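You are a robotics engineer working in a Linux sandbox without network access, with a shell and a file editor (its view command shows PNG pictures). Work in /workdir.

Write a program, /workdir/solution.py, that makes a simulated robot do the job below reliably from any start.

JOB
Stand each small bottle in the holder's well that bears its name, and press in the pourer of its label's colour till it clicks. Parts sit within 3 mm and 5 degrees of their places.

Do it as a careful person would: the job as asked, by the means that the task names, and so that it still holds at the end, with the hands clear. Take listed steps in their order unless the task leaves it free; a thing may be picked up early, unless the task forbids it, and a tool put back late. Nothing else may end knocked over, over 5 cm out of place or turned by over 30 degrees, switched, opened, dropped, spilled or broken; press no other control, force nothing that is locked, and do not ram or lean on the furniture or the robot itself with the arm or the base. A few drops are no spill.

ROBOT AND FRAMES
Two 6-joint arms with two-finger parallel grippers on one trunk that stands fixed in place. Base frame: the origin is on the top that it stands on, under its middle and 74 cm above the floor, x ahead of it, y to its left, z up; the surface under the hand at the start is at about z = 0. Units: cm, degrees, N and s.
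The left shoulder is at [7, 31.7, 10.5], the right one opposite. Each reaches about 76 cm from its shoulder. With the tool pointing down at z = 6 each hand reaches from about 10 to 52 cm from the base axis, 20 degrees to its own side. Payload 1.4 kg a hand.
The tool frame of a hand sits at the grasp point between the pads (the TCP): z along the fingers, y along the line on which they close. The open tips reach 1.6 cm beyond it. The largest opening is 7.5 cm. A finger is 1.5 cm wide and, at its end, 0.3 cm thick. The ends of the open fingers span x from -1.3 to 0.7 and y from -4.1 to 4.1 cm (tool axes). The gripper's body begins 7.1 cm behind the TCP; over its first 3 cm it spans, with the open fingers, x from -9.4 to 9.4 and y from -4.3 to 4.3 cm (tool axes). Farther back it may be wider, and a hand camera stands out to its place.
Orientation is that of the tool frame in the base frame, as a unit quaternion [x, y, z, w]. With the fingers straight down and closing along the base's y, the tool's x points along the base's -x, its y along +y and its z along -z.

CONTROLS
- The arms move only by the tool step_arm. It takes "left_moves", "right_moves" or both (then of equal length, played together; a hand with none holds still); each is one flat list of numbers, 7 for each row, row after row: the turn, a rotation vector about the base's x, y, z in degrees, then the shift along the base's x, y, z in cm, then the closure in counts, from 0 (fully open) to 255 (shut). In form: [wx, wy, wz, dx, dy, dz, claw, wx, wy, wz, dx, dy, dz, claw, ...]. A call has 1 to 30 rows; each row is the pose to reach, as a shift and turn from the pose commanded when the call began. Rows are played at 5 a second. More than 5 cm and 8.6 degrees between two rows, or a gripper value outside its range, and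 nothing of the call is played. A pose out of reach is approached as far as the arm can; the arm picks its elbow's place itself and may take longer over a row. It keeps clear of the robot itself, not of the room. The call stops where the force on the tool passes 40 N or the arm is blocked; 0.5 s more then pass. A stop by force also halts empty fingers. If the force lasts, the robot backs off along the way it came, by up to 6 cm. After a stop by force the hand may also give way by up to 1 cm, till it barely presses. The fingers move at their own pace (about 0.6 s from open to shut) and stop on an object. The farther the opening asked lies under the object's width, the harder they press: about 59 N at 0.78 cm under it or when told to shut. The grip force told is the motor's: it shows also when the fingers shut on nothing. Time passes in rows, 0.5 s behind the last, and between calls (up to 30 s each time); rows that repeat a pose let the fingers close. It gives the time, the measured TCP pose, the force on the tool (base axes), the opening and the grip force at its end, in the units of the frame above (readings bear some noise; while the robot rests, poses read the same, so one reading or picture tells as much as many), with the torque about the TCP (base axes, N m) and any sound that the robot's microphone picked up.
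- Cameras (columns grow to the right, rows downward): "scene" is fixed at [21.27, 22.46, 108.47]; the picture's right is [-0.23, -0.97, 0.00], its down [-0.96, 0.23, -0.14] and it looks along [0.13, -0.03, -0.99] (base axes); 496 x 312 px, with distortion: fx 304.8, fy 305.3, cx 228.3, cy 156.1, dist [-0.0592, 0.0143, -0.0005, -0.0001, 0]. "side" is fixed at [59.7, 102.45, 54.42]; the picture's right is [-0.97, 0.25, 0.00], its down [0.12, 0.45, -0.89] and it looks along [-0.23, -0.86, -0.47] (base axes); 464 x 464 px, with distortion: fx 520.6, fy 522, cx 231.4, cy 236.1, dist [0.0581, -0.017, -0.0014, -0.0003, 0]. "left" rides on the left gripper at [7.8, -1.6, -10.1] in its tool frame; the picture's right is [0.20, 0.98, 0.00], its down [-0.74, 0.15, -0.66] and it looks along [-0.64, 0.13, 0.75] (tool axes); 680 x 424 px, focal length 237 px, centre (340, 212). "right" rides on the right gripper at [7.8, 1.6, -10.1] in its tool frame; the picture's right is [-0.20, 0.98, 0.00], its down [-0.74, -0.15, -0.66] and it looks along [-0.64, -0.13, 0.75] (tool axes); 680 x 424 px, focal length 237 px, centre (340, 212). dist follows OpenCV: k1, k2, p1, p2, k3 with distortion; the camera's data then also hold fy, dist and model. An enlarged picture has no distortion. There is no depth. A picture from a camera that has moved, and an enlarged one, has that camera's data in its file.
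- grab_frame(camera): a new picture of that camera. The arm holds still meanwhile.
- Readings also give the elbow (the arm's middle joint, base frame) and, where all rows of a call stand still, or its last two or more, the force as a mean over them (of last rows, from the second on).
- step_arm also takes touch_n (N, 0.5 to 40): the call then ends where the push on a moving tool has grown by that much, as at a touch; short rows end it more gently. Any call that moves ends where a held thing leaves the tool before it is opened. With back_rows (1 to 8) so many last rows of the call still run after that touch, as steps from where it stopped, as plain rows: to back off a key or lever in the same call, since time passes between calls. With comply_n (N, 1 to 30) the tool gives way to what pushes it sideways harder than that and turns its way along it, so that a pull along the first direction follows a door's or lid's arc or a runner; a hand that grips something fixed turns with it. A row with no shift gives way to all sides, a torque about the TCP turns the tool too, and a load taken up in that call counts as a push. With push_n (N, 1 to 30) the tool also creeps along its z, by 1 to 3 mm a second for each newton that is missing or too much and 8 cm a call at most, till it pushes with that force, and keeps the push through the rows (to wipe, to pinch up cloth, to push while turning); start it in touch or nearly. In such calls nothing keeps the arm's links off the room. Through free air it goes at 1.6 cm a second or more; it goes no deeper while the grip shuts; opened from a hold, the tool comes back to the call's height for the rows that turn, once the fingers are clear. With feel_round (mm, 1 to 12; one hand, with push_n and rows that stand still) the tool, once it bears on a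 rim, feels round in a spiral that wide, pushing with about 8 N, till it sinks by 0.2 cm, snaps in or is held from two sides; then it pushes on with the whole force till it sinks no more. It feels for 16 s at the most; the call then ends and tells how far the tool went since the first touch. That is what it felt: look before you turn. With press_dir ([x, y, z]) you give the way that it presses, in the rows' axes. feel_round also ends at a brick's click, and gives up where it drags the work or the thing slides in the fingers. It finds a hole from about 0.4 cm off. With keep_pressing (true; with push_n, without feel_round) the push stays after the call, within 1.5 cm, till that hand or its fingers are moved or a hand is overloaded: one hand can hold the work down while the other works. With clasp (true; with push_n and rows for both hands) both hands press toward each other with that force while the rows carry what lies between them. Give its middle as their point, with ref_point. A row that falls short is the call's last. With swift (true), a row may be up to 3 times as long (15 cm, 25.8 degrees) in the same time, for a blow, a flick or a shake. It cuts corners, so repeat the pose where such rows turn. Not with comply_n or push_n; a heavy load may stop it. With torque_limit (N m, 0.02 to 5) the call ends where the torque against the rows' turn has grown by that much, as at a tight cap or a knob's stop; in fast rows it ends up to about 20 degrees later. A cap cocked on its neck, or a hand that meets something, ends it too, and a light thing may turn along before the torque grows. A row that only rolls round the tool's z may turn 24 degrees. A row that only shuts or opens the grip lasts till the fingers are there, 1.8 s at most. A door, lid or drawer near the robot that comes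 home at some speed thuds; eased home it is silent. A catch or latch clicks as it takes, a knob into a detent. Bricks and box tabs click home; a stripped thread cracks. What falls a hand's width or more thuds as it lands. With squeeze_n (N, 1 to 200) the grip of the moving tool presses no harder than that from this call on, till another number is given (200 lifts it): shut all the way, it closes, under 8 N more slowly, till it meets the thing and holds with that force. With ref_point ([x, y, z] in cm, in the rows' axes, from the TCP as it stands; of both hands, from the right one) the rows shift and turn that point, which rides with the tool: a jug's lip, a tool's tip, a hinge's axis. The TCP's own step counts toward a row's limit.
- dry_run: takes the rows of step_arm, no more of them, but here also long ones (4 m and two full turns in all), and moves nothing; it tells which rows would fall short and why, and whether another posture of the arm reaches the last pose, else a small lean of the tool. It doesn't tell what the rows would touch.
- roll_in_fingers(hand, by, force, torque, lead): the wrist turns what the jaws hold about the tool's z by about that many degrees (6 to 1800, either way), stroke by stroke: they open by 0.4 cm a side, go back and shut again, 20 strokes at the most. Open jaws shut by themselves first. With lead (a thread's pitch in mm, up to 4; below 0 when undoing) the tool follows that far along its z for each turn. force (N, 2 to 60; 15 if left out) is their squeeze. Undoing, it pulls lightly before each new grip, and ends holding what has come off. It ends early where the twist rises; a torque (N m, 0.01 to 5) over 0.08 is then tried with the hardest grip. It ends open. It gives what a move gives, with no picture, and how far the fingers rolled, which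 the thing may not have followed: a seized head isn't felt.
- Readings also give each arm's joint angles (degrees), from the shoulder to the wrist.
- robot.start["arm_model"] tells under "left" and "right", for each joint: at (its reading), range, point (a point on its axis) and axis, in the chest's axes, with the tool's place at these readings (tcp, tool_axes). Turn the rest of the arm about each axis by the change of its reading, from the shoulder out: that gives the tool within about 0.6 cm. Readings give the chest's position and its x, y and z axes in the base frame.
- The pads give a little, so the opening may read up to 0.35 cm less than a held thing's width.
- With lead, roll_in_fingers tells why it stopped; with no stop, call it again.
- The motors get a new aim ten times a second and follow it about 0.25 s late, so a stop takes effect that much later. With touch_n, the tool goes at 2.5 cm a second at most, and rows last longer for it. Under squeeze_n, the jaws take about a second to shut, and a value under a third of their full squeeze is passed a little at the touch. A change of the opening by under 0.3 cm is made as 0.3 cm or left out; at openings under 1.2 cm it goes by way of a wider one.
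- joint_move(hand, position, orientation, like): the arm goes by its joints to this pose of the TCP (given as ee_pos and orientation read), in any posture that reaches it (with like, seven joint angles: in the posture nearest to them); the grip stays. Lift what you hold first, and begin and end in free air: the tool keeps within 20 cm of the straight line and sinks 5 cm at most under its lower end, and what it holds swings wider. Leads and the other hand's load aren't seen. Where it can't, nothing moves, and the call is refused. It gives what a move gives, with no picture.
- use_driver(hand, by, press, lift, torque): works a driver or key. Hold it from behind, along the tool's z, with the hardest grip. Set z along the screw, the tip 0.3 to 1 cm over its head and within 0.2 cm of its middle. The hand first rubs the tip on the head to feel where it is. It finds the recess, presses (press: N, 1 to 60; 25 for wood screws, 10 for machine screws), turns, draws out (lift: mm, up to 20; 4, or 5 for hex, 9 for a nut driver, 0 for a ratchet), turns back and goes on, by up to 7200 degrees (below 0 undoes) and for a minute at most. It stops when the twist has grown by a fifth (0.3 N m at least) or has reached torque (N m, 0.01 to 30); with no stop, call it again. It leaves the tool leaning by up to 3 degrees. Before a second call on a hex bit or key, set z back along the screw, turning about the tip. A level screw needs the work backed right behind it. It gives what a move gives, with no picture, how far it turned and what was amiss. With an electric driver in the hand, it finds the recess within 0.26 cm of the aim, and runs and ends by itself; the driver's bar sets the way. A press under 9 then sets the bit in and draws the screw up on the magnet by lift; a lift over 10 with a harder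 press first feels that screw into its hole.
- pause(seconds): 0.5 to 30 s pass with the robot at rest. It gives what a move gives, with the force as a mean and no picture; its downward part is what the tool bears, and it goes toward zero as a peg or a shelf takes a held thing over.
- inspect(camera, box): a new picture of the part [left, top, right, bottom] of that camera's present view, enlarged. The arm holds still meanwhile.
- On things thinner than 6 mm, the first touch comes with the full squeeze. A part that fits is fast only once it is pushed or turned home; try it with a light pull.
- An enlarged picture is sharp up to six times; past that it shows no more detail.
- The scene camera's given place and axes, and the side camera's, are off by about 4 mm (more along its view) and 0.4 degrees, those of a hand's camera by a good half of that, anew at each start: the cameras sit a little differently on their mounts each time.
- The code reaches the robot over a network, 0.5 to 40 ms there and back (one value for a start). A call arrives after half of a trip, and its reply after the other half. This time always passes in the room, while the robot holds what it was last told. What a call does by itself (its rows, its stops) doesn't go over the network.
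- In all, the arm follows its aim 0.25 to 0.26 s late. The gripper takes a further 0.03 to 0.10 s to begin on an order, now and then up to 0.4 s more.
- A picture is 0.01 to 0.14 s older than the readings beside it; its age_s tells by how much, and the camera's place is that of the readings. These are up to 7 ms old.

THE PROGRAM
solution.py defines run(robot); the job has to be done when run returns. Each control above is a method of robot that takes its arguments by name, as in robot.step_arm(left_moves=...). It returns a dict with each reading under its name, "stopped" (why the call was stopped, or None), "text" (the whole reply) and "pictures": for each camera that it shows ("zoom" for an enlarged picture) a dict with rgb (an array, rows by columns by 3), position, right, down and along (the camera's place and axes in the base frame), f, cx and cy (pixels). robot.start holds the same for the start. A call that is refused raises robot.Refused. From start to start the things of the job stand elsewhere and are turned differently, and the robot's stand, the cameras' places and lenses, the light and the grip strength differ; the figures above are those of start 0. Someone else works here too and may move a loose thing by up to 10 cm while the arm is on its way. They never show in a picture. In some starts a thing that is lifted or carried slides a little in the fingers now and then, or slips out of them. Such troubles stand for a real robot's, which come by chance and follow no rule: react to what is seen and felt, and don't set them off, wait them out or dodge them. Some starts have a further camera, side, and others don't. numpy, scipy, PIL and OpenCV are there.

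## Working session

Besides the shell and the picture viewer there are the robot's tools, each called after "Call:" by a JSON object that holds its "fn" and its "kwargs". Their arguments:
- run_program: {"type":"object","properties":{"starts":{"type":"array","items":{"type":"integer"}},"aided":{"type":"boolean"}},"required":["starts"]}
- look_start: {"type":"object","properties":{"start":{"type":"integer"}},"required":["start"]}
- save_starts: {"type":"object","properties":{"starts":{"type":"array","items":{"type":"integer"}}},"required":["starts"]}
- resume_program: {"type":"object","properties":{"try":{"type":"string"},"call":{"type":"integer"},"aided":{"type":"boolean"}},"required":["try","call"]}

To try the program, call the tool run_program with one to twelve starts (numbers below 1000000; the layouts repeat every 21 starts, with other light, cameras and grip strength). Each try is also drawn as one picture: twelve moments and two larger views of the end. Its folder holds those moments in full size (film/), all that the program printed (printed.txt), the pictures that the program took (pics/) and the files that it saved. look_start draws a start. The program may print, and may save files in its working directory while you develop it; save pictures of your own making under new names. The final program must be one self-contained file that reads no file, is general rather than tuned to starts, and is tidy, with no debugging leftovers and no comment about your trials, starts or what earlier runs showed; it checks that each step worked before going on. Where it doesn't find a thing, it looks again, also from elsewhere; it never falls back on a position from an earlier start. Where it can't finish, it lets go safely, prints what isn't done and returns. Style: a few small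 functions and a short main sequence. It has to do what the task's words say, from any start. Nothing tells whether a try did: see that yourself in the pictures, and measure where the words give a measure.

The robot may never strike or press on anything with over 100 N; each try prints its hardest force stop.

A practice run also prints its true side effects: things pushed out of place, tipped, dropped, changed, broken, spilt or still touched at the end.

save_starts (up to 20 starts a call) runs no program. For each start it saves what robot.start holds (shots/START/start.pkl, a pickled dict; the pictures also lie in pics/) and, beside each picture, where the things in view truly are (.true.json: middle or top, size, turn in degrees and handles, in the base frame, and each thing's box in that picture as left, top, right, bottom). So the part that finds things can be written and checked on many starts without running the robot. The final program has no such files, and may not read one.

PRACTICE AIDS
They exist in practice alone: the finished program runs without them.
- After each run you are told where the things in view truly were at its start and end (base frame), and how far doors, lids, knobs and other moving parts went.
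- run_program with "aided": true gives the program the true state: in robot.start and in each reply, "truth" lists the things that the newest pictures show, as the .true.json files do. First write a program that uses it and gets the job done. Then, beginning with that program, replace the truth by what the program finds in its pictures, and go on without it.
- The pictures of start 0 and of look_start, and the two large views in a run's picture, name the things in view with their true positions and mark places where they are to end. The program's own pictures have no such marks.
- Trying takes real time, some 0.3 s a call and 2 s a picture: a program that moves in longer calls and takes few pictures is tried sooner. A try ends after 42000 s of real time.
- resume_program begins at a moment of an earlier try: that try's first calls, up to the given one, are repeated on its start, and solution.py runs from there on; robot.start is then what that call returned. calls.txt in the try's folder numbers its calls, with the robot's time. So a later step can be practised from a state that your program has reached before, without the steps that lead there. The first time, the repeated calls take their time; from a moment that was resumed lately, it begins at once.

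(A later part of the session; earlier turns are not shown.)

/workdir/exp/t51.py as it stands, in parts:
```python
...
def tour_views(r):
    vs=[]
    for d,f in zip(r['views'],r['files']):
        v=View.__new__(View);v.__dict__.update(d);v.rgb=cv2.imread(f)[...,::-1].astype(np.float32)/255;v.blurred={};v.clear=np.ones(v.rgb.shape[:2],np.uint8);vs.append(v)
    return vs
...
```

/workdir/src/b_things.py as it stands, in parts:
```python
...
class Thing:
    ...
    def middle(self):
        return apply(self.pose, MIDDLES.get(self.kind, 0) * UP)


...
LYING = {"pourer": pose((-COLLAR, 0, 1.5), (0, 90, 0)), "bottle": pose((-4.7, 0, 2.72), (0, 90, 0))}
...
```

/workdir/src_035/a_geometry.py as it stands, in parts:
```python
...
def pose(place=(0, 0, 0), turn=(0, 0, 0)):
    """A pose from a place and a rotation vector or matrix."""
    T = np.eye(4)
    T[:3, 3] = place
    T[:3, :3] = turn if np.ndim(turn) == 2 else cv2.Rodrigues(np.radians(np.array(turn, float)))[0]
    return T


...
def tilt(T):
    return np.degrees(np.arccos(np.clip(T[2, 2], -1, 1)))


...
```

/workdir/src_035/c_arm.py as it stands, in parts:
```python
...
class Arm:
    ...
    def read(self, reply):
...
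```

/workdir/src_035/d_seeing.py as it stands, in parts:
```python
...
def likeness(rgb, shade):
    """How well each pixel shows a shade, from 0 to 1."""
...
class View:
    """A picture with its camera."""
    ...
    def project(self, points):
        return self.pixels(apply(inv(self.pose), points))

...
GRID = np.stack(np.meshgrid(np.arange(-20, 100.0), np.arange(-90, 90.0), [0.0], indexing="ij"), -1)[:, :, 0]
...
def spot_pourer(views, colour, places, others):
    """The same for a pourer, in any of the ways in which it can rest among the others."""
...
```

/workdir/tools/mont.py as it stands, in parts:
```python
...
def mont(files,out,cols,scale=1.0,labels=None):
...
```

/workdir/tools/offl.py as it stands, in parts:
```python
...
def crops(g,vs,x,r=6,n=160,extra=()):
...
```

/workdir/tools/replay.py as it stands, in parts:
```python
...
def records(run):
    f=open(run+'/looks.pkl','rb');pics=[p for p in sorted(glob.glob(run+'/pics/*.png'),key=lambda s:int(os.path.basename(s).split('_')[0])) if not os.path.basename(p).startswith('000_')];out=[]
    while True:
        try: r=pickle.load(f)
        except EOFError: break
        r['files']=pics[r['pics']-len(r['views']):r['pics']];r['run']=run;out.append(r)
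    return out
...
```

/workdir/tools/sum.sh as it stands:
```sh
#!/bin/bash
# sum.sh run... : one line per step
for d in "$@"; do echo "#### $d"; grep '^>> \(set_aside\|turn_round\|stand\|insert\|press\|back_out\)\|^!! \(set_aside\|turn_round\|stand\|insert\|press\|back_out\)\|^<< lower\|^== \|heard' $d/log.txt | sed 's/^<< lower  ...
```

Call:
{"fn": "run_program", "kwargs": {"starts": [85,79,91,92,93,94,95,96,97,98,99,100], "aided": true}}

```text
start 85: the program ran to its end; ended at 881 s after 635 calls; force stops 0; side effects: none; picture: runs/036_start85/film.png
truly, at the start (base frame, cm): spiced rum bottle middle [26.5, 12.8, 5.9], turned 95.0 degrees; peach syrup bottle middle [12.1, 6.2, 5.9], turned -68.0 degrees; basil syrup bottle middle [51.5, -9.6, 5.9], turned 152.0 degrees; cacao syrup bottle middle [43.7, -48.4, 5.9], turned 134.0 degrees; blue pourer middle [42.3, -20.3, 5.0], turned 15.0 degrees; orange pourer middle [33.9, 0.8, 1.5], turned 157.0 degrees; green pourer middle [54.5, -47.6, 1.5], turned -156.0 degrees; red pourer middle [34.0, -45.0, 1.5], turned 95.0 degrees; pourer block middle [31.1, -25.5, 1.4], turned -45.0 degrees; leaflet middle [64.2, 0.0, 13.3], turned -43.0 degrees
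truly, at the end (base frame, cm): spiced rum bottle middle [31.0, -7.6, 6.9], turned 66.0 degrees; peach syrup bottle middle [36.9, -13.6, 6.9], turned -162.0 degrees; basil syrup bottle middle [43.0, -19.6, 6.9], turned 139.0 degrees; cacao syrup bottle middle [48.9, -25.6, 6.9], turned 156.0 degrees; blue pourer middle [31.0, -7.5, 14.8], turned 11.0 degrees; orange pourer middle [37.0, -13.6, 14.8], turned 8.0 degrees; green pourer middle [43.0, -19.6, 14.8], turned 87.0 degrees; red pourer middle [49.0, -25.6, 14.8], turned 41.0 degrees; pourer block middle [31.1, -25.5, 1.4], turned -45.0 degrees

start 79: the program ran to its end; ended at 965 s after 949 calls; force stops 0; side effects: none; picture: runs/036_start79/film.png
truly, at the start (base frame, cm): spiced rum bottle middle [32.5, 4.7, 5.9], turned 33.0 degrees; peach syrup bottle middle [9.7, -10.0, 5.9], turned -39.0 degrees; basil syrup bottle middle [51.6, -12.0, 5.9], turned 25.0 degrees; cacao syrup bottle middle [48.2, -35.7, 5.9], turned -74.0 degrees; blue pourer middle [45.5, -5.6, 1.5], turned -20.0 degrees; orange pourer middle [18.9, 10.0, 1.5], turned 113.0 degrees; green pourer middle [32.4, -27.0, 4.8], turned -147.0 degrees; red pourer middle [38.6, -15.1, 3.0], turned 47.0 degrees; pourer block middle [30.1, -25.8, 1.4], turned -27.0 degrees; leaflet middle [53.7, 11.1, 13.3], turned -42.0 degrees
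truly, at the end (base frame, cm): spiced rum bottle middle [27.4, -4.1, 6.9], turned 33.0 degrees; peach syrup bottle middle [33.4, -10.0, 6.9], turned -118.0 degrees; basil syrup bottle middle [39.4, -16.1, 6.9], turned -11.0 degrees; cacao syrup bottle middle [45.3, -22.1, 6.9], turned -75.0 degrees; blue pourer middle [27.4, -4.1, 14.8], turned 84.0 degrees; orange pourer middle [33.4, -9.9, 14.8], turned 91.0 degrees; green pourer middle [39.3, -16.1, 14.8], turned -128.0 degrees; red pourer middle [45.4, -22.1, 14.8], turned 35.0 degrees; pourer block middle [30.1, -25.8, 1.4], turned -27.0 degrees
Setback: the arm was stopped: stopped in row 8 (right hand): the held thing left the tool; the commanded pose is now the measured one.
Setback: the arm was stopped: stopped in row 6 (right hand): the held thing left the tool; the commanded pose is now the measured one.

start 91: the simulator could not run this start; take another

start 92: the program ran to its end; ended at 1129 s after 1180 calls; force stops 0; side effects: none; picture: runs/036_start92/film.png
truly, at the start (base frame, cm): spiced rum bottle middle [28.6, 9.2, 5.9], turned -154.0 degrees; peach syrup bottle middle [14.0, -7.0, 5.9], turned 62.0 degrees; basil syrup bottle middle [50.7, -20.7, 5.9], turned -147.0 degrees; cacao syrup bottle middle [59.1, -33.0, 5.9], turned -139.0 degrees; blue pourer middle [13.2, -21.7, 1.5], turned -129.0 degrees; orange pourer middle [42.6, -17.0, 1.5], turned -161.0 degrees; green pourer middle [16.2, -40.1, 1.5], turned -139.0 degrees; red pourer middle [31.6, -6.7, 1.5], turned 10.0 degrees; pourer block middle [27.6, -29.0, 1.4], turned -45.0 degrees; leaflet middle [61.8, -4.0, 13.3], turned -56.0 degrees
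truly, at the end (base frame, cm): spiced rum bottle middle [27.4, -11.2, 6.9], turned -166.0 degrees; peach syrup bottle middle [33.4, -17.1, 6.9], turned -11.0 degrees; basil syrup bottle middle [39.3, -23.2, 6.9], turned -171.0 degrees; cacao syrup bottle middle [45.3, -29.2, 6.9], turned -147.0 degrees; blue pourer middle [27.4, -11.1, 14.8], turned 74.0 degrees; orange pourer middle [33.5, -17.1, 14.8], turned 5.0 degrees; green pourer middle [39.4, -23.2, 14.8], turned 11.0 degrees; red pourer middle [45.4, -29.2, 14.8], turned -23.0 degrees; pourer block middle [27.6, -29.0, 1.4], turned -45.0 degrees
Setback: the hand found no good stand at the blue pourer.
Setback: the hand found no good stand at the blue pourer.

start 93: the program ran to its end; ended at 761 s after 563 calls; force stops 0; side effects: none; picture: runs/036_start93/film.png
truly, at the start (base frame, cm): spiced rum bottle middle [10.3, -11.0, 5.9], turned -21.0 degrees; peach syrup bottle middle [10.7, 4.5, 5.9], turned 133.0 degrees; basil syrup bottle middle [29.3, -51.9, 5.9], turned -134.0 degrees; cacao syrup bottle middle [49.4, -20.6, 5.9], turned 121.0 degrees; blue pourer middle [48.8, -39.3, 1.5], turned -24.0 degrees; orange pourer middle [25.1, 2.7, 1.5], turned -127.0 degrees; green pourer middle [36.8, -7.4, 1.5], turned 35.0 degrees; red pourer middle [17.9, -36.9, 1.5], turned 163.0 degrees; pourer block middle [24.0, -25.5, 1.4], turned -45.0 degrees; leaflet middle [58.2, -8.3, 13.3], turned -45.0 degrees
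truly, at the end (base frame, cm): spiced rum bottle middle [23.9, -7.6, 6.9], turned -13.0 degrees; peach syrup bottle middle [29.8, -13.6, 6.9], turned 57.0 degrees; basil syrup bottle middle [35.8, -19.6, 6.9], turned -111.0 degrees; cacao syrup bottle middle [41.8, -25.6, 6.9], turned 78.0 degrees; blue pourer middle [23.9, -7.6, 14.8], turned 114.0 degrees; orange pourer middle [29.8, -13.5, 14.8], turned 129.0 degrees; green pourer middle [35.8, -19.5, 14.8], turned 68.0 degrees; red pourer middle [41.9, -25.6, 14.8], turned -25.0 degrees; pourer block middle [24.0, -25.5, 1.4], turned -45.0 degrees; leaflet middle [58.2, -8.3, 13.3], turned -45.0 degrees
Setback: the arm was stopped: stopped in row 7 (right hand): the held thing left the tool; the commanded pose is now the measured one.

start 94: the program ran to its end; ended at 807 s after 600 calls; force stops 0; side effects: none; picture: runs/036_start94/film.png
truly, at the start (base frame, cm): spiced rum bottle middle [20.4, 13.8, 5.9], turned -57.0 degrees; peach syrup bottle middle [15.6, -20.8, 5.9], turned -127.0 degrees; basil syrup bottle middle [63.1, -20.7, 5.9], turned -149.0 degrees; cacao syrup bottle middle [54.0, -17.4, 5.9], turned -35.0 degrees; blue pourer middle [39.2, -16.1, 5.0], turned 89.0 degrees; orange pourer middle [32.7, 0.5, 1.5], turned -163.0 degrees; green pourer middle [25.7, -13.4, 1.5], turned 38.0 degrees; red pourer middle [43.7, -37.9, 1.5], turned 125.0 degrees; pourer block middle [27.6, -21.9, 1.4], turned -45.0 degrees; leaflet middle [58.5, 7.6, 13.3], turned -47.0 degrees
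truly, at the end (base frame, cm): spiced rum bottle middle [27.5, -4.1, 6.9], turned -78.0 degrees; peach syrup bottle middle [33.4, -10.1, 6.9], turned -128.0 degrees; basil syrup bottle middle [39.4, -16.2, 6.9], turned -104.0 degrees; cacao syrup bottle middle [45.4, -22.0, 6.9], turned -77.0 degrees; blue pourer middle [27.5, -4.1, 14.8], turned 13.0 degrees; orange pourer middle [33.5, -10.1, 14.8], turned 0.0 degrees; green pourer middle [39.4, -16.2, 14.8], turned 8.0 degrees; red pourer middle [45.4, -22.0, 14.8], turned 110.0 degrees; pourer block middle [27.6, -21.9, 1.4], turned -45.0 degrees

start 95: the program ran to its end; ended at 811 s after 637 calls; force stops 0; side effects: none; picture: runs/036_start95/film.png
truly, at the start (base frame, cm): spiced rum bottle middle [18.4, 13.6, 5.9], turned -168.0 degrees; peach syrup bottle middle [35.6, 1.8, 5.9], turned 30.0 degrees; basil syrup bottle middle [57.2, -17.8, 5.9], turned -129.0 degrees; cacao syrup bottle middle [59.5, -48.4, 5.9], turned -54.0 degrees; blue pourer middle [46.5, -8.1, 1.5], turned 92.0 degrees; orange pourer middle [36.5, -41.1, 1.5], turned -155.0 degrees; green pourer middle [25.2, -32.0, 1.5], turned 160.0 degrees; red pourer middle [19.2, -8.6, 1.5], turned 5.0 degrees; pourer block middle [31.1, -25.5, 1.4], turned -45.0 degrees; leaflet middle [63.2, 1.3, 13.3], turned -39.0 degrees
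truly, at the end (base frame, cm): spiced rum bottle middle [30.9, -7.6, 6.9], turned 151.0 degrees; peach syrup bottle middle [36.9, -13.6, 6.9], turned -23.0 degrees; basil syrup bottle middle [43.0, -19.7, 6.9], turned -162.0 degrees; cacao syrup bottle middle [49.0, -25.6, 6.9], turned 16.0 degrees; blue pourer middle [31.0, -7.6, 14.8], turned 50.0 degrees; orange pourer middle [37.0, -13.6, 14.8], turned 6.0 degrees; green pourer middle [43.0, -19.6, 14.8], turned 116.0 degrees; red pourer middle [49.0, -25.6, 14.8], turned 46.0 degrees; pourer block middle [31.1, -25.5, 1.4], turned -45.0 degrees

start 96: the program ran to its end; ended at 1000 s after 658 calls; force stops 0; side effects: none; picture: runs/036_start96/film.png
truly, at the start (base frame, cm): spiced rum bottle middle [11.8, 3.4, 5.9], turned 132.0 degrees; peach syrup bottle middle [27.0, 14.9, 5.9], turned 109.0 degrees; basil syrup bottle middle [33.6, 5.8, 5.9], turned 129.0 degrees; cacao syrup bottle middle [33.0, -31.6, 5.9], turned -174.0 degrees; blue pourer middle [35.6, -12.0, 5.0], turned 163.0 degrees; orange pourer middle [48.2, -16.2, 1.5], turned 31.0 degrees; green pourer middle [49.7, -30.3, 1.5], turned 130.0 degrees; red pourer middle [11.1, -7.5, 1.5], turned 128.0 degrees; pourer block middle [24.0, -18.4, 1.4], turned -45.0 degrees; leaflet middle [57.5, 6.5, 13.3], turned -54.0 degrees
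truly, at the end (base frame, cm): spiced rum bottle middle [23.9, -0.6, 6.9], turned 74.0 degrees; peach syrup bottle middle [29.8, -6.5, 6.9], turned 36.0 degrees; basil syrup bottle middle [35.9, -12.5, 6.9], turned 106.0 degrees; cacao syrup bottle middle [41.8, -18.6, 6.9], turned -173.0 degrees; blue pourer middle [23.9, -0.5, 14.8], turned 75.0 degrees; orange pourer middle [48.2, -16.2, 1.5], turned 31.0 degrees; green pourer middle [35.9, -12.5, 14.8], turned 158.0 degrees; red pourer middle [41.9, -18.6, 14.8], turned 27.0 degrees; pourer block middle [24.0, -18.4, 1.4], turned -45.0 degrees
Not done: the orange pourer has not clicked into its bottle.

start 97: the program ran to its end; ended at 1014 s after 709 calls; force stops 0; side effects: none; picture: runs/036_start97/film.png
truly, at the start (base frame, cm): spiced rum bottle middle [15.4, 10.7, 5.9], turned -142.0 degrees; peach syrup bottle middle [33.9, -1.6, 5.9], turned -90.0 degrees; basil syrup bottle middle [57.7, -32.3, 5.9], turned 91.0 degrees; cacao syrup bottle middle [16.7, -36.7, 5.9], turned 74.0 degrees; blue pourer middle [42.5, -13.0, 1.5], turned -101.0 degrees; orange pourer middle [14.5, -9.6, 1.5], turned 44.0 degrees; green pourer middle [34.6, -38.8, 1.5], turned -170.0 degrees; red pourer middle [25.0, 8.9, 1.5], turned -47.0 degrees; pourer block middle [20.5, -21.9, 1.4], turned -45.0 degrees; leaflet middle [54.3, 3.9, 13.3], turned -47.0 degrees
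truly, at the end (base frame, cm): spiced rum bottle middle [20.4, -4.1, 6.9], turned -151.0 degrees; peach syrup bottle middle [26.4, -10.0, 6.9], turned -148.0 degrees; basil syrup bottle middle [32.3, -16.1, 6.9], turned 91.0 degrees; cacao syrup bottle middle [38.3, -22.1, 6.9], turned 138.0 degrees; blue pourer middle [80.1, -44.3, 1.5], turned 164.0 degrees; orange pourer middle [26.4, -10.0, 14.8], turned 18.0 degrees; green pourer middle [32.3, -16.1, 14.8], turned 37.0 degrees; red pourer middle [38.3, -22.1, 14.8], turned 45.0 degrees; pourer block middle [20.5, -21.9, 1.4], turned -45.0 degrees; leaflet middle [54.3, 3.9, 13.3], turned -47.0 degrees
Setback: the arm was stopped: stopped in row 8 (right hand): the held thing left the tool; the commanded pose is now the measured one.
Not done: the blue pourer has not clicked into its bottle.

start 98: the program ran to its end; ended at 1205 s after 809 calls; force stops 0; side effects: none; picture: runs/036_start98/film.png
truly, at the start (base frame, cm): spiced rum bottle middle [17.6, 4.6, 5.9], turned 28.0 degrees; peach syrup bottle middle [20.6, -8.7, 5.9], turned 40.0 degrees; basil syrup bottle middle [24.4, -38.6, 5.9], turned 151.0 degrees; cacao syrup bottle middle [60.3, -46.9, 5.9], turned -70.0 degrees; blue pourer middle [39.0, -1.7, 1.5], turned 41.0 degrees; orange pourer middle [36.6, -24.9, 1.5], turned -146.0 degrees; green pourer middle [60.7, -30.1, 1.5], turned 141.0 degrees; red pourer middle [48.2, -12.6, 1.5], turned 62.0 degrees; pourer block middle [31.1, -25.5, 1.4], turned -45.0 degrees; leaflet middle [53.4, 6.9, 13.3], turned -51.0 degrees
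truly, at the end (base frame, cm): spiced rum bottle middle [31.0, -7.5, 6.9], turned -3.0 degrees; peach syrup bottle middle [36.9, -13.7, 6.9], turned 15.0 degrees; basil syrup bottle middle [42.9, -19.6, 6.9], turned -177.0 degrees; cacao syrup bottle middle [49.0, -25.6, 6.9], turned 3.0 degrees; blue pourer middle [30.9, -7.5, 14.8], turned 121.0 degrees; orange pourer middle [37.0, -13.6, 14.8], turned 60.0 degrees; green pourer middle [42.9, -19.6, 14.8], turned 19.0 degrees; red pourer middle [49.0, -25.6, 14.8], turned 50.0 degrees; pourer block middle [31.1, -25.5, 1.4], turned -45.0 degrees
Setback: the orange pourer or its place is not seen.

start 99: the program ran to its end; ended at 945 s after 703 calls; force stops 0; side effects: none; picture: runs/036_start99/film.png
truly, at the start (base frame, cm): spiced rum bottle middle [31.5, 5.8, 5.9], turned 54.0 degrees; peach syrup bottle middle [17.0, -13.3, 5.9], turned 1.0 degrees; basil syrup bottle middle [42.4, -36.7, 5.9], turned 92.0 degrees; cacao syrup bottle middle [52.5, -46.7, 5.9], turned -160.0 degrees; blue pourer middle [51.0, -14.9, 1.5], turned -99.0 degrees; orange pourer middle [14.5, 1.7, 1.5], turned -179.0 degrees; green pourer middle [15.5, -21.9, 1.5], turned 44.0 degrees; red pourer middle [38.1, -1.1, 1.5], turned -162.0 degrees; pourer block middle [31.1, -25.5, 1.4], turned -45.0 degrees; leaflet middle [57.2, 3.2, 13.3], turned -43.0 degrees
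truly, at the end (base frame, cm): spiced rum bottle middle [31.0, -7.6, 6.9], turned 53.0 degrees; peach syrup bottle middle [37.0, -13.7, 6.9], turned -47.0 degrees; basil syrup bottle middle [43.0, -19.6, 6.9], turned 88.0 degrees; cacao syrup bottle middle [49.0, -25.6, 6.9], turned -148.0 degrees; blue pourer middle [31.0, -7.6, 14.8], turned 32.0 degrees; orange pourer middle [37.0, -13.7, 14.8], turned 163.0 degrees; green pourer middle [43.0, -19.5, 14.8], turned 111.0 degrees; red pourer middle [49.0, -25.6, 14.8], turned 30.0 degrees; pourer block middle [31.1, -25.5, 1.4], turned -45.0 degrees
Setback: the arm was stopped: stopped in row 10 (right hand): the held thing left the tool; the commanded pose is now the measured one.
Setback: the arm was stopped: stopped in row 7 (right hand): the held thing left the tool; the commanded pose is now the measured one.

start 100: the program ran to its end; ended at 902 s after 744 calls; force stops 0; side effects: none; picture: runs/036_start100/film.png
truly, at the start (base frame, cm): spiced rum bottle middle [32.5, 4.7, 5.9], turned 33.0 degrees; peach syrup bottle middle [9.7, -10.0, 5.9], turned -39.0 degrees; basil syrup bottle middle [51.6, -12.0, 5.9], turned 25.0 degrees; cacao syrup bottle middle [48.2, -35.7, 5.9], turned -74.0 degrees; blue pourer middle [45.5, -5.6, 1.5], turned -20.0 degrees; orange pourer middle [18.9, 10.0, 1.5], turned 113.0 degrees; green pourer middle [32.4, -27.0, 4.8], turned -147.0 degrees; red pourer middle [38.6, -15.1, 3.0], turned 47.0 degrees; pourer block middle [30.1, -25.8, 1.4], turned -27.0 degrees; leaflet middle [53.7, 11.1, 13.3], turned -42.0 degrees
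truly, at the end (base frame, cm): spiced rum bottle middle [27.4, -4.0, 6.9], turned 47.0 degrees; peach syrup bottle middle [33.4, -10.2, 6.9], turned -101.0 degrees; basil syrup bottle middle [39.3, -16.1, 6.9], turned -2.0 degrees; cacao syrup bottle middle [45.4, -22.2, 6.9], turned -74.0 degrees; blue pourer middle [27.3, -4.0, 14.8], turned 105.0 degrees; orange pourer middle [33.5, -10.1, 14.8], turned 78.0 degrees; green pourer middle [39.3, -16.2, 14.8], turned -120.0 degrees; red pourer middle [45.4, -22.2, 14.8], turned -86.0 degrees; pourer block middle [30.1, -25.8, 1.4], turned -27.0 degrees
Setback: the arm was stopped: stopped in row 10 (right hand): the held thing left the tool; the commanded pose is now the measured one.
```

```bash
cd /workdir; tools/sum.sh runs/036_start96 runs/036_start97 runs/036_start92 runs/036_start98; grep '^== survey' runs/036_start96/log.txt runs/036_start97/log.txt | cut -c1-600
```

```text
#### runs/036_start96
 [survey 252s] | set_aside blueP 1.00 | set_aside redP 0.83 | stand blueB 2.96 | stand orangeB 3.06 | stand greenB 2.95 | stand redB 2.95 | insert blueP 2.21 | press blueP 'snap' | insert greenP 2.25 | press greenP 'snap' | insert redP 2.33 | press redP 'snap' [survey 74s] [survey 75s]== end 959s 658 calls
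#### runs/036_start97
 [survey 81s] | set_aside blueP 0.84 | set_aside orangeP 0.69 | set_aside redP 0.88 | set_aside greenP 0.84 | stand blueB 2.91 | stand orangeB 2.92 | stand greenB 2.92 | stand redB 2.94 | insert blueP 'thud', 'stopped in row 8 (right hand)': 'the held thing left the tool; the commanded pose is now the measure !!the arm was stopped: stopped in row 8 (right hand): the held thing left the tool; the commanded pose is now | back_out [survey 71s] | set_aside blueP !!there is no way to reach the blueP | insert blueP !!there is no way to reach the blueP | insert orangeP 2.30 | set_aside blueP !!there is no way to reach the blueP | insert blueP !!there is no way to reach the blueP | press orangeP 'snap' | set_aside blueP !!there is no way to reach the blueP | insert blueP !!there is no way to reach the blueP | insert greenP 0.50 0.48 2.18 | set_aside blueP !!there is no way to reach the blueP | insert blueP !!there is no way to reach the blueP | press greenP 'snap' | set_aside blueP !!there is no way to reach the blueP | insert blueP !!there is no way to reach the blueP | insert redP 2.33 | set_aside blueP !!there is no way to reach the blueP | insert blueP !!there is no way to reach the blueP | press redP 'snap' | set_aside blueP !!there is no way to reach the blueP | insert blueP !!there is no way to reach the blueP [survey 20s] | set_aside blueP !!there is no way to reach the blueP | insert blueP !!there is no way to reach the blueP [survey 21s] | set_aside blueP !!there is no way to reach the blueP | insert blueP !!there is no way to reach the blueP== end 906s 709 calls
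#### runs/036_start92
 [survey 79s] | set_aside blueP !!there is no way to reach the blueP | set_aside orangeP 1.00 | set_aside blueP !!the hand found no good stand at the blueP | back_out [survey 44s] | set_aside blueP !!the hand found no good stand at the blueP | back_out [survey 31s] | set_aside blueP 0.99 | set_aside greenP 1.04 | set_aside redP 0.91 | stand blueB 2.92 | stand orangeB 2.96 | stand greenB 2.93 | stand redB 2.91 | insert blueP 2.32 | press blueP 'snap' | insert orangeP 2.18 | press orangeP 'snap' | insert greenP 2.30 | press greenP 'snap' | insert redP 2.32 | press redP 'snap'== end 986s 1180 calls
#### runs/036_start98
 [survey 83s] | set_aside orangeP 0.98 | set_aside greenP 0.87 | set_aside redP 1.09 | stand blueB 3.11 | stand orangeB 3.04 | stand greenB 2.91 | stand redB 2.98 | insert blueP 2.18 | press blueP 'snap' | insert orangeP -0.1 0.14 -0.6 !!the orangeP or its place is not seen | back_out | set_aside orangeP 0.46 [survey 26s] | insert orangeP 2.24 | press orangeP 'snap' | insert greenP 2.32 | press greenP 'snap' | insert redP 2.33 | press redP 'snap'== end 1052s 809 calls
runs/036_start96/log.txt:== survey 252s | None block [ 24.1 -18.7   0. ] 0 | blue bottle [11.7  3.1  6. ] 0 | orange bottle [26.7 14.5  6. ] 0 | green bottle [33.4  5.5  6. ] 0 | red bottle [ 33.1 -31.8   6. ] 0 | blue pourer [ 35.7 -12.2   3.7] 0 | green pourer [ 48.8 -31.2   1.5] 90 | red pourer [10.1 -8.6  1.5] 90
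runs/036_start96/log.txt:== survey 74s | None block [ 24.1 -18.7   0. ] 0 | blue bottle [23.8 -0.9  7. ] 0 | orange bottle [29.8 -6.8  7. ] 0 | green bottle [ 35.9 -12.7   7. ] 0 | red bottle [ 41.9 -18.8   7. ] 0 | blue pourer [23.8 -0.7 13.6] 0 | green pourer [ 35.9 -12.7  13.5] 0 | red pourer [ 41.9 -18.8  13.5] 0
runs/036_start96/log.txt:== survey 75s | None block [ 24.1 -18.7   0. ] 0 | blue bottle [23.8 -0.9  7. ] 0 | orange bottle [29.8 -6.8  7. ] 0 | green bottle [ 35.9 -12.7   7. ] 0 | red bottle [ 41.9 -18.8   7. ] 0 | blue pourer [23.8 -0.7 13.6] 0 | green pourer [ 35.9 -12.7  13.5] 0 | red pourer [ 41.9 -18.8  13.5] 0
runs/036_start97/log.txt:== survey 81s | None block [ 20.  -21.7  -0. ] 0 | blue bottle [14.8 11.   6. ] 0 | orange bottle [33.3 -1.3  6. ] 0 | green bottle [ 57.2 -31.9   6. ] 0 | red bottle [ 16.3 -36.4   6. ] 0 | blue pourer [ 43.1 -12.8   1.5] 90 | orange pourer [13.1 -8.6  1.6] 90 | green pourer [ 34.4 -39.7   1.5] 90 | red pourer [25.1 10.   1.5] 90
runs/036_start97/log.txt:== survey 71s | None block [ 20.  -21.7  -0. ] 0 | blue bottle [19.7 -3.8  7. ] 0 | orange bottle [25.8 -9.8  7. ] 1 | green bottle [ 31.8 -15.8   7. ] 1 | red bottle [ 37.8 -21.8   7. ] 0 | blue pourer [ 80.  -42.3   1.4] 90 | orange pourer [ 43.7 -51.7   1.5] 90 | green pourer [ 38.8 -47.4   1.5] 90 | red pourer [ 28.1 -41.    1.4] 90
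runs/036_start97/log.txt:== survey 20s | None block [ 20.1 -21.7  -0. ] 0 | blue bottle [19.7 -3.8  7. ] 0 | orange bottle [25.8 -9.9  7. ] 0 | green bottle [ 31.7 -15.9   7. ] 0 | red bottle [ 37.8 -21.8   7. ] 0 | blue pourer [ 79.9 -42.9   1.4] 90 | orange pourer [25.7 -9.7 13.6] 0 | green pourer [ 31.8 -15.7  13.5] 0 | red pourer [ 37.9 -21.8  13.5] 0
runs/036_start97/log.txt:== survey 21s | None block [ 20.  -21.7  -0. ] 0 | blue bottle [19.7 -3.8  7. ] 0 | orange bottle [25.8 -9.9  7. ] 0 | green bottle [ 31.7 -15.9   7. ] 0 | red bottle [ 37.8 -21.8   7. ] 0 | blue pourer [ 79.9 -42.8   1.5] 90 | orange pourer [25.7 -9.7 13.6] 0 | green pourer [ 31.8 -15.7  13.5] 0 | red pourer [ 37.9 -21.8  13.5] 0
```

View /workdir/runs/036_start96/film.png

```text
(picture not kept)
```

```bash
cd /workdir; cat exp/t51.py | head -40; cat tools/replay.py tools/offl.py
```

```text
from tools.offl import *
from tools.replay import *
from tools.mont import mont
load_src(globals());G=globals()
def tour_views(r):
    vs=[]
    for d,f in zip(r['views'],r['files']):
        v=View.__new__(View);v.__dict__.update(d);v.rgb=cv2.imread(f)[...,::-1].astype(np.float32)/255;v.blurred={};v.clear=np.ones(v.rgb.shape[:2],np.uint8);vs.append(v)
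    return vs
_loc=locate
def locate(*a):
    s=_loc(*a)
    if VERB: print('   ',a[1].middle(),round(tilt(a[1].pose)),((s[:,0]**2+s[:,0]*s[:,1]).sum()).round(2))
    return s
import pickle,glob,os,cv2,numpy as np
def records(run):
    f=open(run+'/looks.pkl','rb');pics=[p for p in sorted(glob.glob(run+'/pics/*.png'),key=lambda s:int(os.path.basename(s).split('_')[0])) if not os.path.basename(p).startswith('000_')];out=[]
    while True:
        try: r=pickle.load(f)
        except EOFError: break
        r['files']=pics[r['pics']-len(r['views']):r['pics']];r['run']=run;out.append(r)
    return out
def build(g,r):
    vs=[]
    for d,f in zip(r['views'],r['files']):
        v=g['View'].__new__(g['View']);v.__dict__.update(d);v.rgb=cv2.imread(f)[...,::-1].astype(np.float32)/255;v.blurred={};v.clear=np.ones(v.rgb.shape[:2],np.uint8);vs.append(v)
    class A:
        lens=r['lens'];drift=np.eye(4);load=None;opening=r['opening']
        def tool(s): return r['tool']@s.drift
        def held(s): return s.tool()@s.load.pose if s.load else s.tool()
    a=A();sp={}
    for k,p,c,s,l in r['things']:
        t=g['Thing'](k,p.copy(),c);sp[t]=s
        if l: a.load=t
    return a,vs,sp
def centre(g,a,t):
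    return g['apply'](a.held() if t is a.load else t.pose,(0,0,4.0 if t.kind=='pourer' else 5.9))
import glob,pickle,json
from tools.util import *
def load_src(g,*extra):
    for f in sorted(glob.glob('/workdir/src/*.py'))+['/workdir/exp/dev.py',*extra]: exec(compile(open(f).read(),f,'exec'),g)
def thaw(g,ds):
    out=[]
    for d in ds:
        v=g['View'].__new__(g['View']);v.__dict__.update(d);v.rgb=d['rgb'].astype(np.float32)/255;v.blurred={};v.clear=np.ones(v.rgb.shape[:2],np.uint8);out.append(v)
    return out
def load_survey(g,f):
    d=pickle.load(open(f,'rb'));vs=thaw(g,d['views']);th=[g['Thing'](*t) for t in d['things']]
    sc=[v for v in vs if v.pose[2,3]>80];h=g['Thing']('holder',th[0].pose,th[0].colour);g['locate'](sc,h,(1,1,1,.01,.01,.01),.6,.15)
    for v in sc: v.pose[:3,3]-=h.pose[:3,3]-th[0].pose[:3,3]
    s=int(f.split('start')[-1].split('/')[0]);s=28 if s%21==7 else s%21
    T=g['true_things']({'truth':[x for f in glob.glob(f'shots/{s}/pics/*.true.json') for x in json.load(open(f))['things']]})
    return d,vs,th,T
def crops(g,vs,x,r=6,n=160,extra=()):
    out=[]
    for v in vs:
        p=g['apply'](x.pose,(0,0,4));L=g['apply'](np.linalg.inv(v.pose),p);uv=v.project(p)
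        if L[2]<3 or not v.holds(uv): continue
        k=n/2/(r*v.f[0]/L[2]);M=np.array([[k,0,n/2-k*uv[0]],[0,k,n/2-k*uv[1]]])
        im=cv2.warpAffine((v.rgb[...,::-1]**.75*255).astype(np.uint8),M,(n,n),flags=cv2.INTER_CUBIC)
        for X,*_ in g['outlines'](x)+list(extra):
            h=cv2.convexHull((v.project(g['apply'](x.pose,X))@M[:,:2].T+M[:,2]).astype(np.float32))[:,0]
            for a,b in zip(h,np.roll(h,-1,0)):
                for u in np.arange(0,1,5/max(np.linalg.norm(b-a),5)): cv2.circle(im,tuple(np.rint(a+u*(b-a)).astype(int)),0,(0,255,255),-1)
        if x.kind=='pourer':
            for u in v.project(g['apply'](x.pose,g['SPOUT']))@M[:,:2].T+M[:,2]: cv2.circle(im,tuple(np.rint(u).astype(int)),1,(255,0,255),-1)
        out.append(im)
    return out
```

```bash
cd /workdir; cat > exp/t60.py <<'E'
exec(open('exp/t51.py').read().split('_loc=locate')[0])
rs=[r for r in records('runs/036_start96') if r['by']=='tour']
print(len(rs))
r=rs[0];vs=tour_views(r)
fixed=[Thing(*t) for t in r['fixed']]
x=Thing('pourer',pose((48.2,-16.2,0),(0,0,31))@pose((-1.25,0,0))@LYING['pourer'],'orange')
places=GRID[norm(GRID-r['base'][:3,3],axis=-1)<80]
_loc=locate
def locate(*a):
    s=_loc(*a);print('   ',a[1].middle(),round(tilt(a[1].pose)),s[:,0],s[:,1]);return s
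p,s=spot_pourer(vs,'orange',places,fixed);print(p and p.middle(),s)
ims=crops(G,vs,p or x,7,200)
for i,im in enumerate(ims): cv2.imwrite(f'v/c{i:02d}.png',im)
print(len(ims))
import glob,os
mont('v/m.jpg',5,1,[f'v/c{i:02d}.png' for i in range(len(ims))]) if 0 else cv2.imwrite('v/m.jpg',np.vstack([np.hstack((ims+[ims[0]*0]*12)[i:i+6]) for i in (0,6)]))
E
python3 - < exp/t60.py
```

```text
9
    [ 47.6  -15.22   1.47] 90 [0.46 0.   0.   0.37 0.54 0.5  0.5  0.   0.   0.42 0.36 0.  ] [0.58 0.   0.31 0.62 0.75 0.58 0.42 0.   0.   0.25 0.75 0.  ]
    [26.   13.11  1.51] 90 [0.2  0.   0.   0.46 0.   0.   0.   0.   0.16 0.42 0.42 0.31] [0. 0. 0. 0. 0. 0. 0. 0. 0. 0. 0. 0.]
    [ 46.94 -14.96   1.65] 117 [0.33 0.   0.32 0.29 0.21 0.25 0.42 0.   0.   0.42 0.25 0.  ] [0.33 0.   0.03 0.46 0.58 0.5  0.33 0.   0.   0.43 0.58 0.  ]
    [26.38 13.25  1.7 ] 118 [0.33 0.   0.   0.46 0.   0.   0.   0.   0.08 0.33 0.33 0.5 ] [0. 0. 0. 0. 0. 0. 0. 0. 0. 0. 0. 0.]
    [ 47.74 -15.14   2.17] 66 [0.33 0.   0.   0.33 0.67 0.14 0.08 0.   0.   0.17 0.17 0.  ] [0.5  0.   0.   0.77 0.67 0.58 0.33 0.   0.   0.25 0.52 0.  ]
    [ 43.69 -17.7    2.07] 66 [0.27 0.01 0.   0.19 0.29 0.2  0.42 0.   0.   0.33 0.19 0.  ] [0. 0. 0. 0. 0. 0. 0. 0. 0. 0. 0. 0.]
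    [ 47.18 -15.33   2.57] 68 [0.17 0.   0.16 0.28 0.5  0.14 0.08 0.   0.   0.2  0.07 0.  ] [0.5  0.   0.23 0.78 0.58 0.74 0.38 0.   0.   0.33 0.58 0.  ]
    [ 43.08 -17.72   2.6 ] 68 [0.6  0.03 0.02 0.44 0.71 0.75 0.42 0.03 0.   0.5  0.53 0.  ] [0. 0. 0. 0. 0. 0. 0. 0. 0. 0. 0. 0.]
    [ 41.28 -17.86   3.62] 0 [0.65 0.   0.   0.49 0.35 0.37 0.14 0.   0.   0.36 0.32 0.  ] [0. 0. 0. 0. 0. 0. 0. 0. 0. 0. 0. 0.]
    [30.11 -6.68  3.58] 0 [0.27 0.   0.   0.3  0.23 0.56 0.   0.   0.   0.29 0.31 0.  ] [0. 0. 0. 0. 0. 0. 0. 0. 0. 0. 0. 0.]
    [ 40.52 -18.36   4.56] 90 [0.43 0.   0.   0.11 0.15 0.37 0.24 0.   0.   0.14 0.32 0.  ] [0. 0. 0. 0. 0. 0. 0. 0. 0. 0. 0. 0.]
    [29.95 -8.02  4.57] 90 [0.13 0.   0.   0.14 0.23 0.5  0.   0.   0.   0.29 0.19 0.  ] [0. 0. 0. 0. 0. 0. 0. 0. 0. 0. 0. 0.]
    [72.06 12.18 13.61] 0 [0.   0.   0.   0.   0.   0.08 0.   0.   0.   0.   0.   0.24] [0.   0.   0.   0.   0.08 0.   0.   0.   0.   0.   0.   0.  ]
    [75.78  6.13 13.6 ] 0 [0.36 0.   0.   0.   0.   0.   0.   0.   0.   0.   0.   0.  ] [0.   0.   0.   0.   0.   0.17 0.   0.   0.   0.   0.22 0.  ]
    [73.69  8.74 15.  ] 0 [0.   0.   0.   0.25 0.   0.   0.   0.   0.   0.   0.   0.  ] [0.25 0.   0.   0.   0.   0.   0.   0.   0.   0.   0.   0.  ]
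[ 43.08 -17.72   2.6 ] 0.28489320945524843
9
```

```bash
cd /workdir; cat >> exp/t60.py <<'E'
x=Thing('pourer',pose((47.6,-15.22,0),(0,0,-59))@LYING['pourer'],'orange')
_loc(vs,x,(0.5,.5,.1,1,1,16),.6,.2)
ims=[];lk=[]
for v in vs:
    c=crops(G,[v],x,5,220)
    if c:
        ims+=c;w=View.__new__(View);w.__dict__.update(v.__dict__);w.rgb=np.repeat(likeness(v.rgb,'orange')[...,None],3,2);lk+=crops(G,[w],x,5,220)
        uv=v.project(x.middle());h=cv2.cvtColor(v.rgb,cv2.COLOR_RGB2HSV);u2=v.project(x.middle()+[4,3,-1.5])
        print(h[int(uv[1]),int(uv[0])],h[int(u2[1]),int(u2[0])])
cv2.imwrite('v/m.jpg',np.vstack([np.hstack((q+[ims[0]*0]*12)[i:i+5]) for i in (0,5) for q in (ims,lk)]))
E
python3 - < exp/t60.py | tail -9
```

```text
9
[23.37  0.79  0.47] [8.57 0.24 0.46]
[38.33  0.14  1.  ] [17.84  0.29  0.98]
[22.96  0.74  0.61] [16.5   0.31  0.51]
[23.64  0.72  0.54] [13.55  0.27  0.45]
[22.33  0.69  0.49] [13.71  0.34  0.41]
[22.42  0.72  0.49] [11.54  0.24  0.43]
[22.08  0.66  0.74] [13.33  0.31  0.45]
[21.86  0.67  0.69] [15.    0.31  0.45]
```

View /workdir/v/m.jpg

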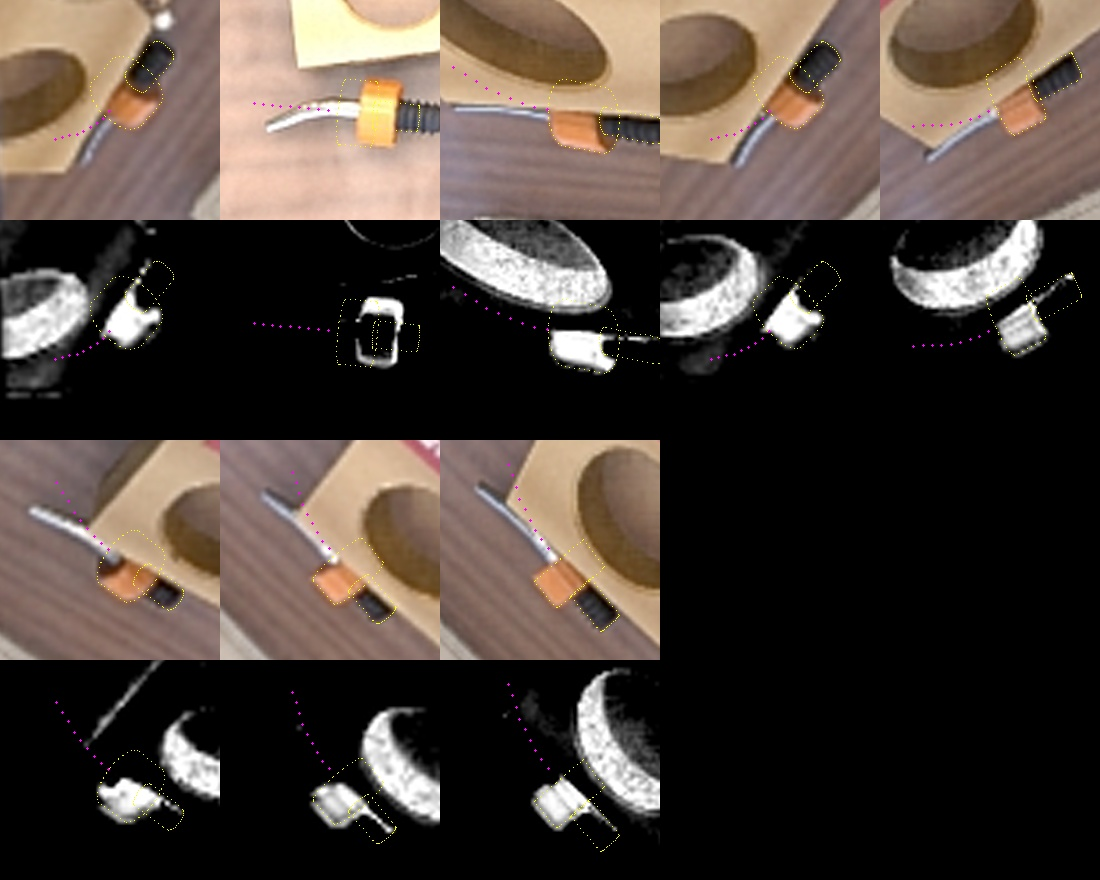

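```bash
cd /workdir; for d in runs/033_* runs/035_* runs/036_*; do grep -H -B3 '^[0-9].*left the tool' $d/log.txt | grep -v '<< take\|>> bring' | sed 's/aim-q \[[^]]*\]//; s/: .the held thing.*//; s/runs.//; s/.log.txt//' | cut -c1-170; done
```

```text
033_start68-120 t=189.6 n10 held [18.23  5.57  4.04]  F [-0.6 -0.4 -5.4] op 5.32 
033_start68:121 t=191.9 n13 held [27.14 -0.48  6.95]  F [ 2.   2.5 -0.5] op 0.0 {'stopped': 'stopped in row 8 (right hand): the held thing left the tool; the commanded po
033_start73-267 t=382.4 n8 held [ 61.71 -21.27   6.66]  F [-4.4 -0.8 -1.8] op 7.5 
033_start73-<< reach_for 11.4s (5.4, 0.2)
033_start73-268 t=384.2 n5 held [ 61.69 -21.27   6.67]  F [-4.73 -0.38 -0.05] op 5.3 
033_start73:269 t=386.8 n10 held [ 62.92 -21.13   5.33]  F [-0.4  0.2  1. ] op 2.24 {'stopped': 'stopped in row 9 (right hand): the held thing left the tool; the commande
036_start100-128 t=181.8 n9 held [32.5   4.74  6.47]  F [-0.5 -0.3 -0.2] op 7.49 
036_start100-<< reach_for 13.1s (5.4, 0.0)
036_start100-129 t=183.6 n5 held [32.5   4.76  6.46]  F [-1.71 -1.1   2.05] op 5.3 
036_start100:130 t=185.8 n11 held [33.54  5.89  4.44]  F [ 1.   0.1 -0.2] op 2.16 {'stopped': 'stopped in row 10 (right hand): the held thing left the tool; the commanded
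036_start79-104 t=131.8 n9 held [ 35.99 -14.14   5.22]  F [ 0.6 -0.3  0.7] op 2.75 
036_start79-<< reach_for 19.5s (0.6, 4.5)
036_start79-105 t=133.6 n5 held [ 36.03 -14.14   5.19]  F [-0.21 -0.33  1.13] op 0.48 
036_start79:106 t=135.8 n9 held [ 40.45 -18.73   5.57]  F [-0.8  0.1 -1.6] op 0.0 {'stopped': 'stopped in row 8 (right hand): the held thing left the tool; the commanded 
--
036_start79-166 t=205.6 n9 held [ 40.6  -18.06   5.23]  F [ 0.2 -0.3 -1.5] op 0.48 
036_start79:167 t=207.7 n43 held [ 43.2  -21.49  11.48]  F [2.1 1.3 0.7] op 0.0 {'stopped': 'stopped in row 6 (right hand): the held thing left the tool; the commanded po
036_start93-454 t=622.3 n10 held [ 17.38 -36.72   2.07]  F [-0.2  0.9  0.3] op 5.25 
036_start93-<< reach_for 8.0s (3, 0.0)
036_start93-455 t=624.0 n5 held [ 17.42 -36.74   2.06]  F [0.22 1.33 2.68] op 2.85 
036_start93:456 t=626.1 n8 held [ 16.61 -39.54   5.51]  F [ 0.2  0.2 -1.2] op 0.0 {'stopped': 'stopped in row 7 (right hand): the held thing left the tool; the commanded 
036_start97-371 t=519.0 n9 held [ 46.62 -35.62   5.29]  F [ 0.9 -0.4 -2. ] op 2.92 
036_start97:372 t=521.4 n26 held [ 50.78 -26.92  17.55]  F [ 3.2 -1.7  1.2] op 0.0 {'stopped': 'stopped in row 8 (right hand): the held thing left the tool; the commanded
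036_start99-83 t=124.3 n10 held [36.93 -1.96  2.47]  F [ 0.3 -0.1  1. ] op 5.06 
036_start99-<< reach_for 13.4s (3, 2.0)
036_start99-84 t=126.4 n5 held [36.94 -1.92  2.46]  F [ 0.12 -0.65  2.63] op 2.86 
036_start99:85 t=128.8 n10 held [37.4  -4.24  5.36]  F [-0.4 -0.2 -0.7] op 0.0 {'stopped': 'stopped in row 10 (right hand): the held thing left the tool; the commanded po
--
036_start99-607 t=805.4 n9 held [ 36.14 -40.8    5.4 ]  F [ 0.9 -1.  -0.9] op 2.89 
036_start99:608 t=807.4 n25 held [ 43.89 -43.19  15.63]  F [-0.6 -0.6 -0.8] op 0.0 {'stopped': 'stopped in row 7 (right hand): the held thing left the tool; the commanded
```

View /workdir/runs/036_start97/film.png

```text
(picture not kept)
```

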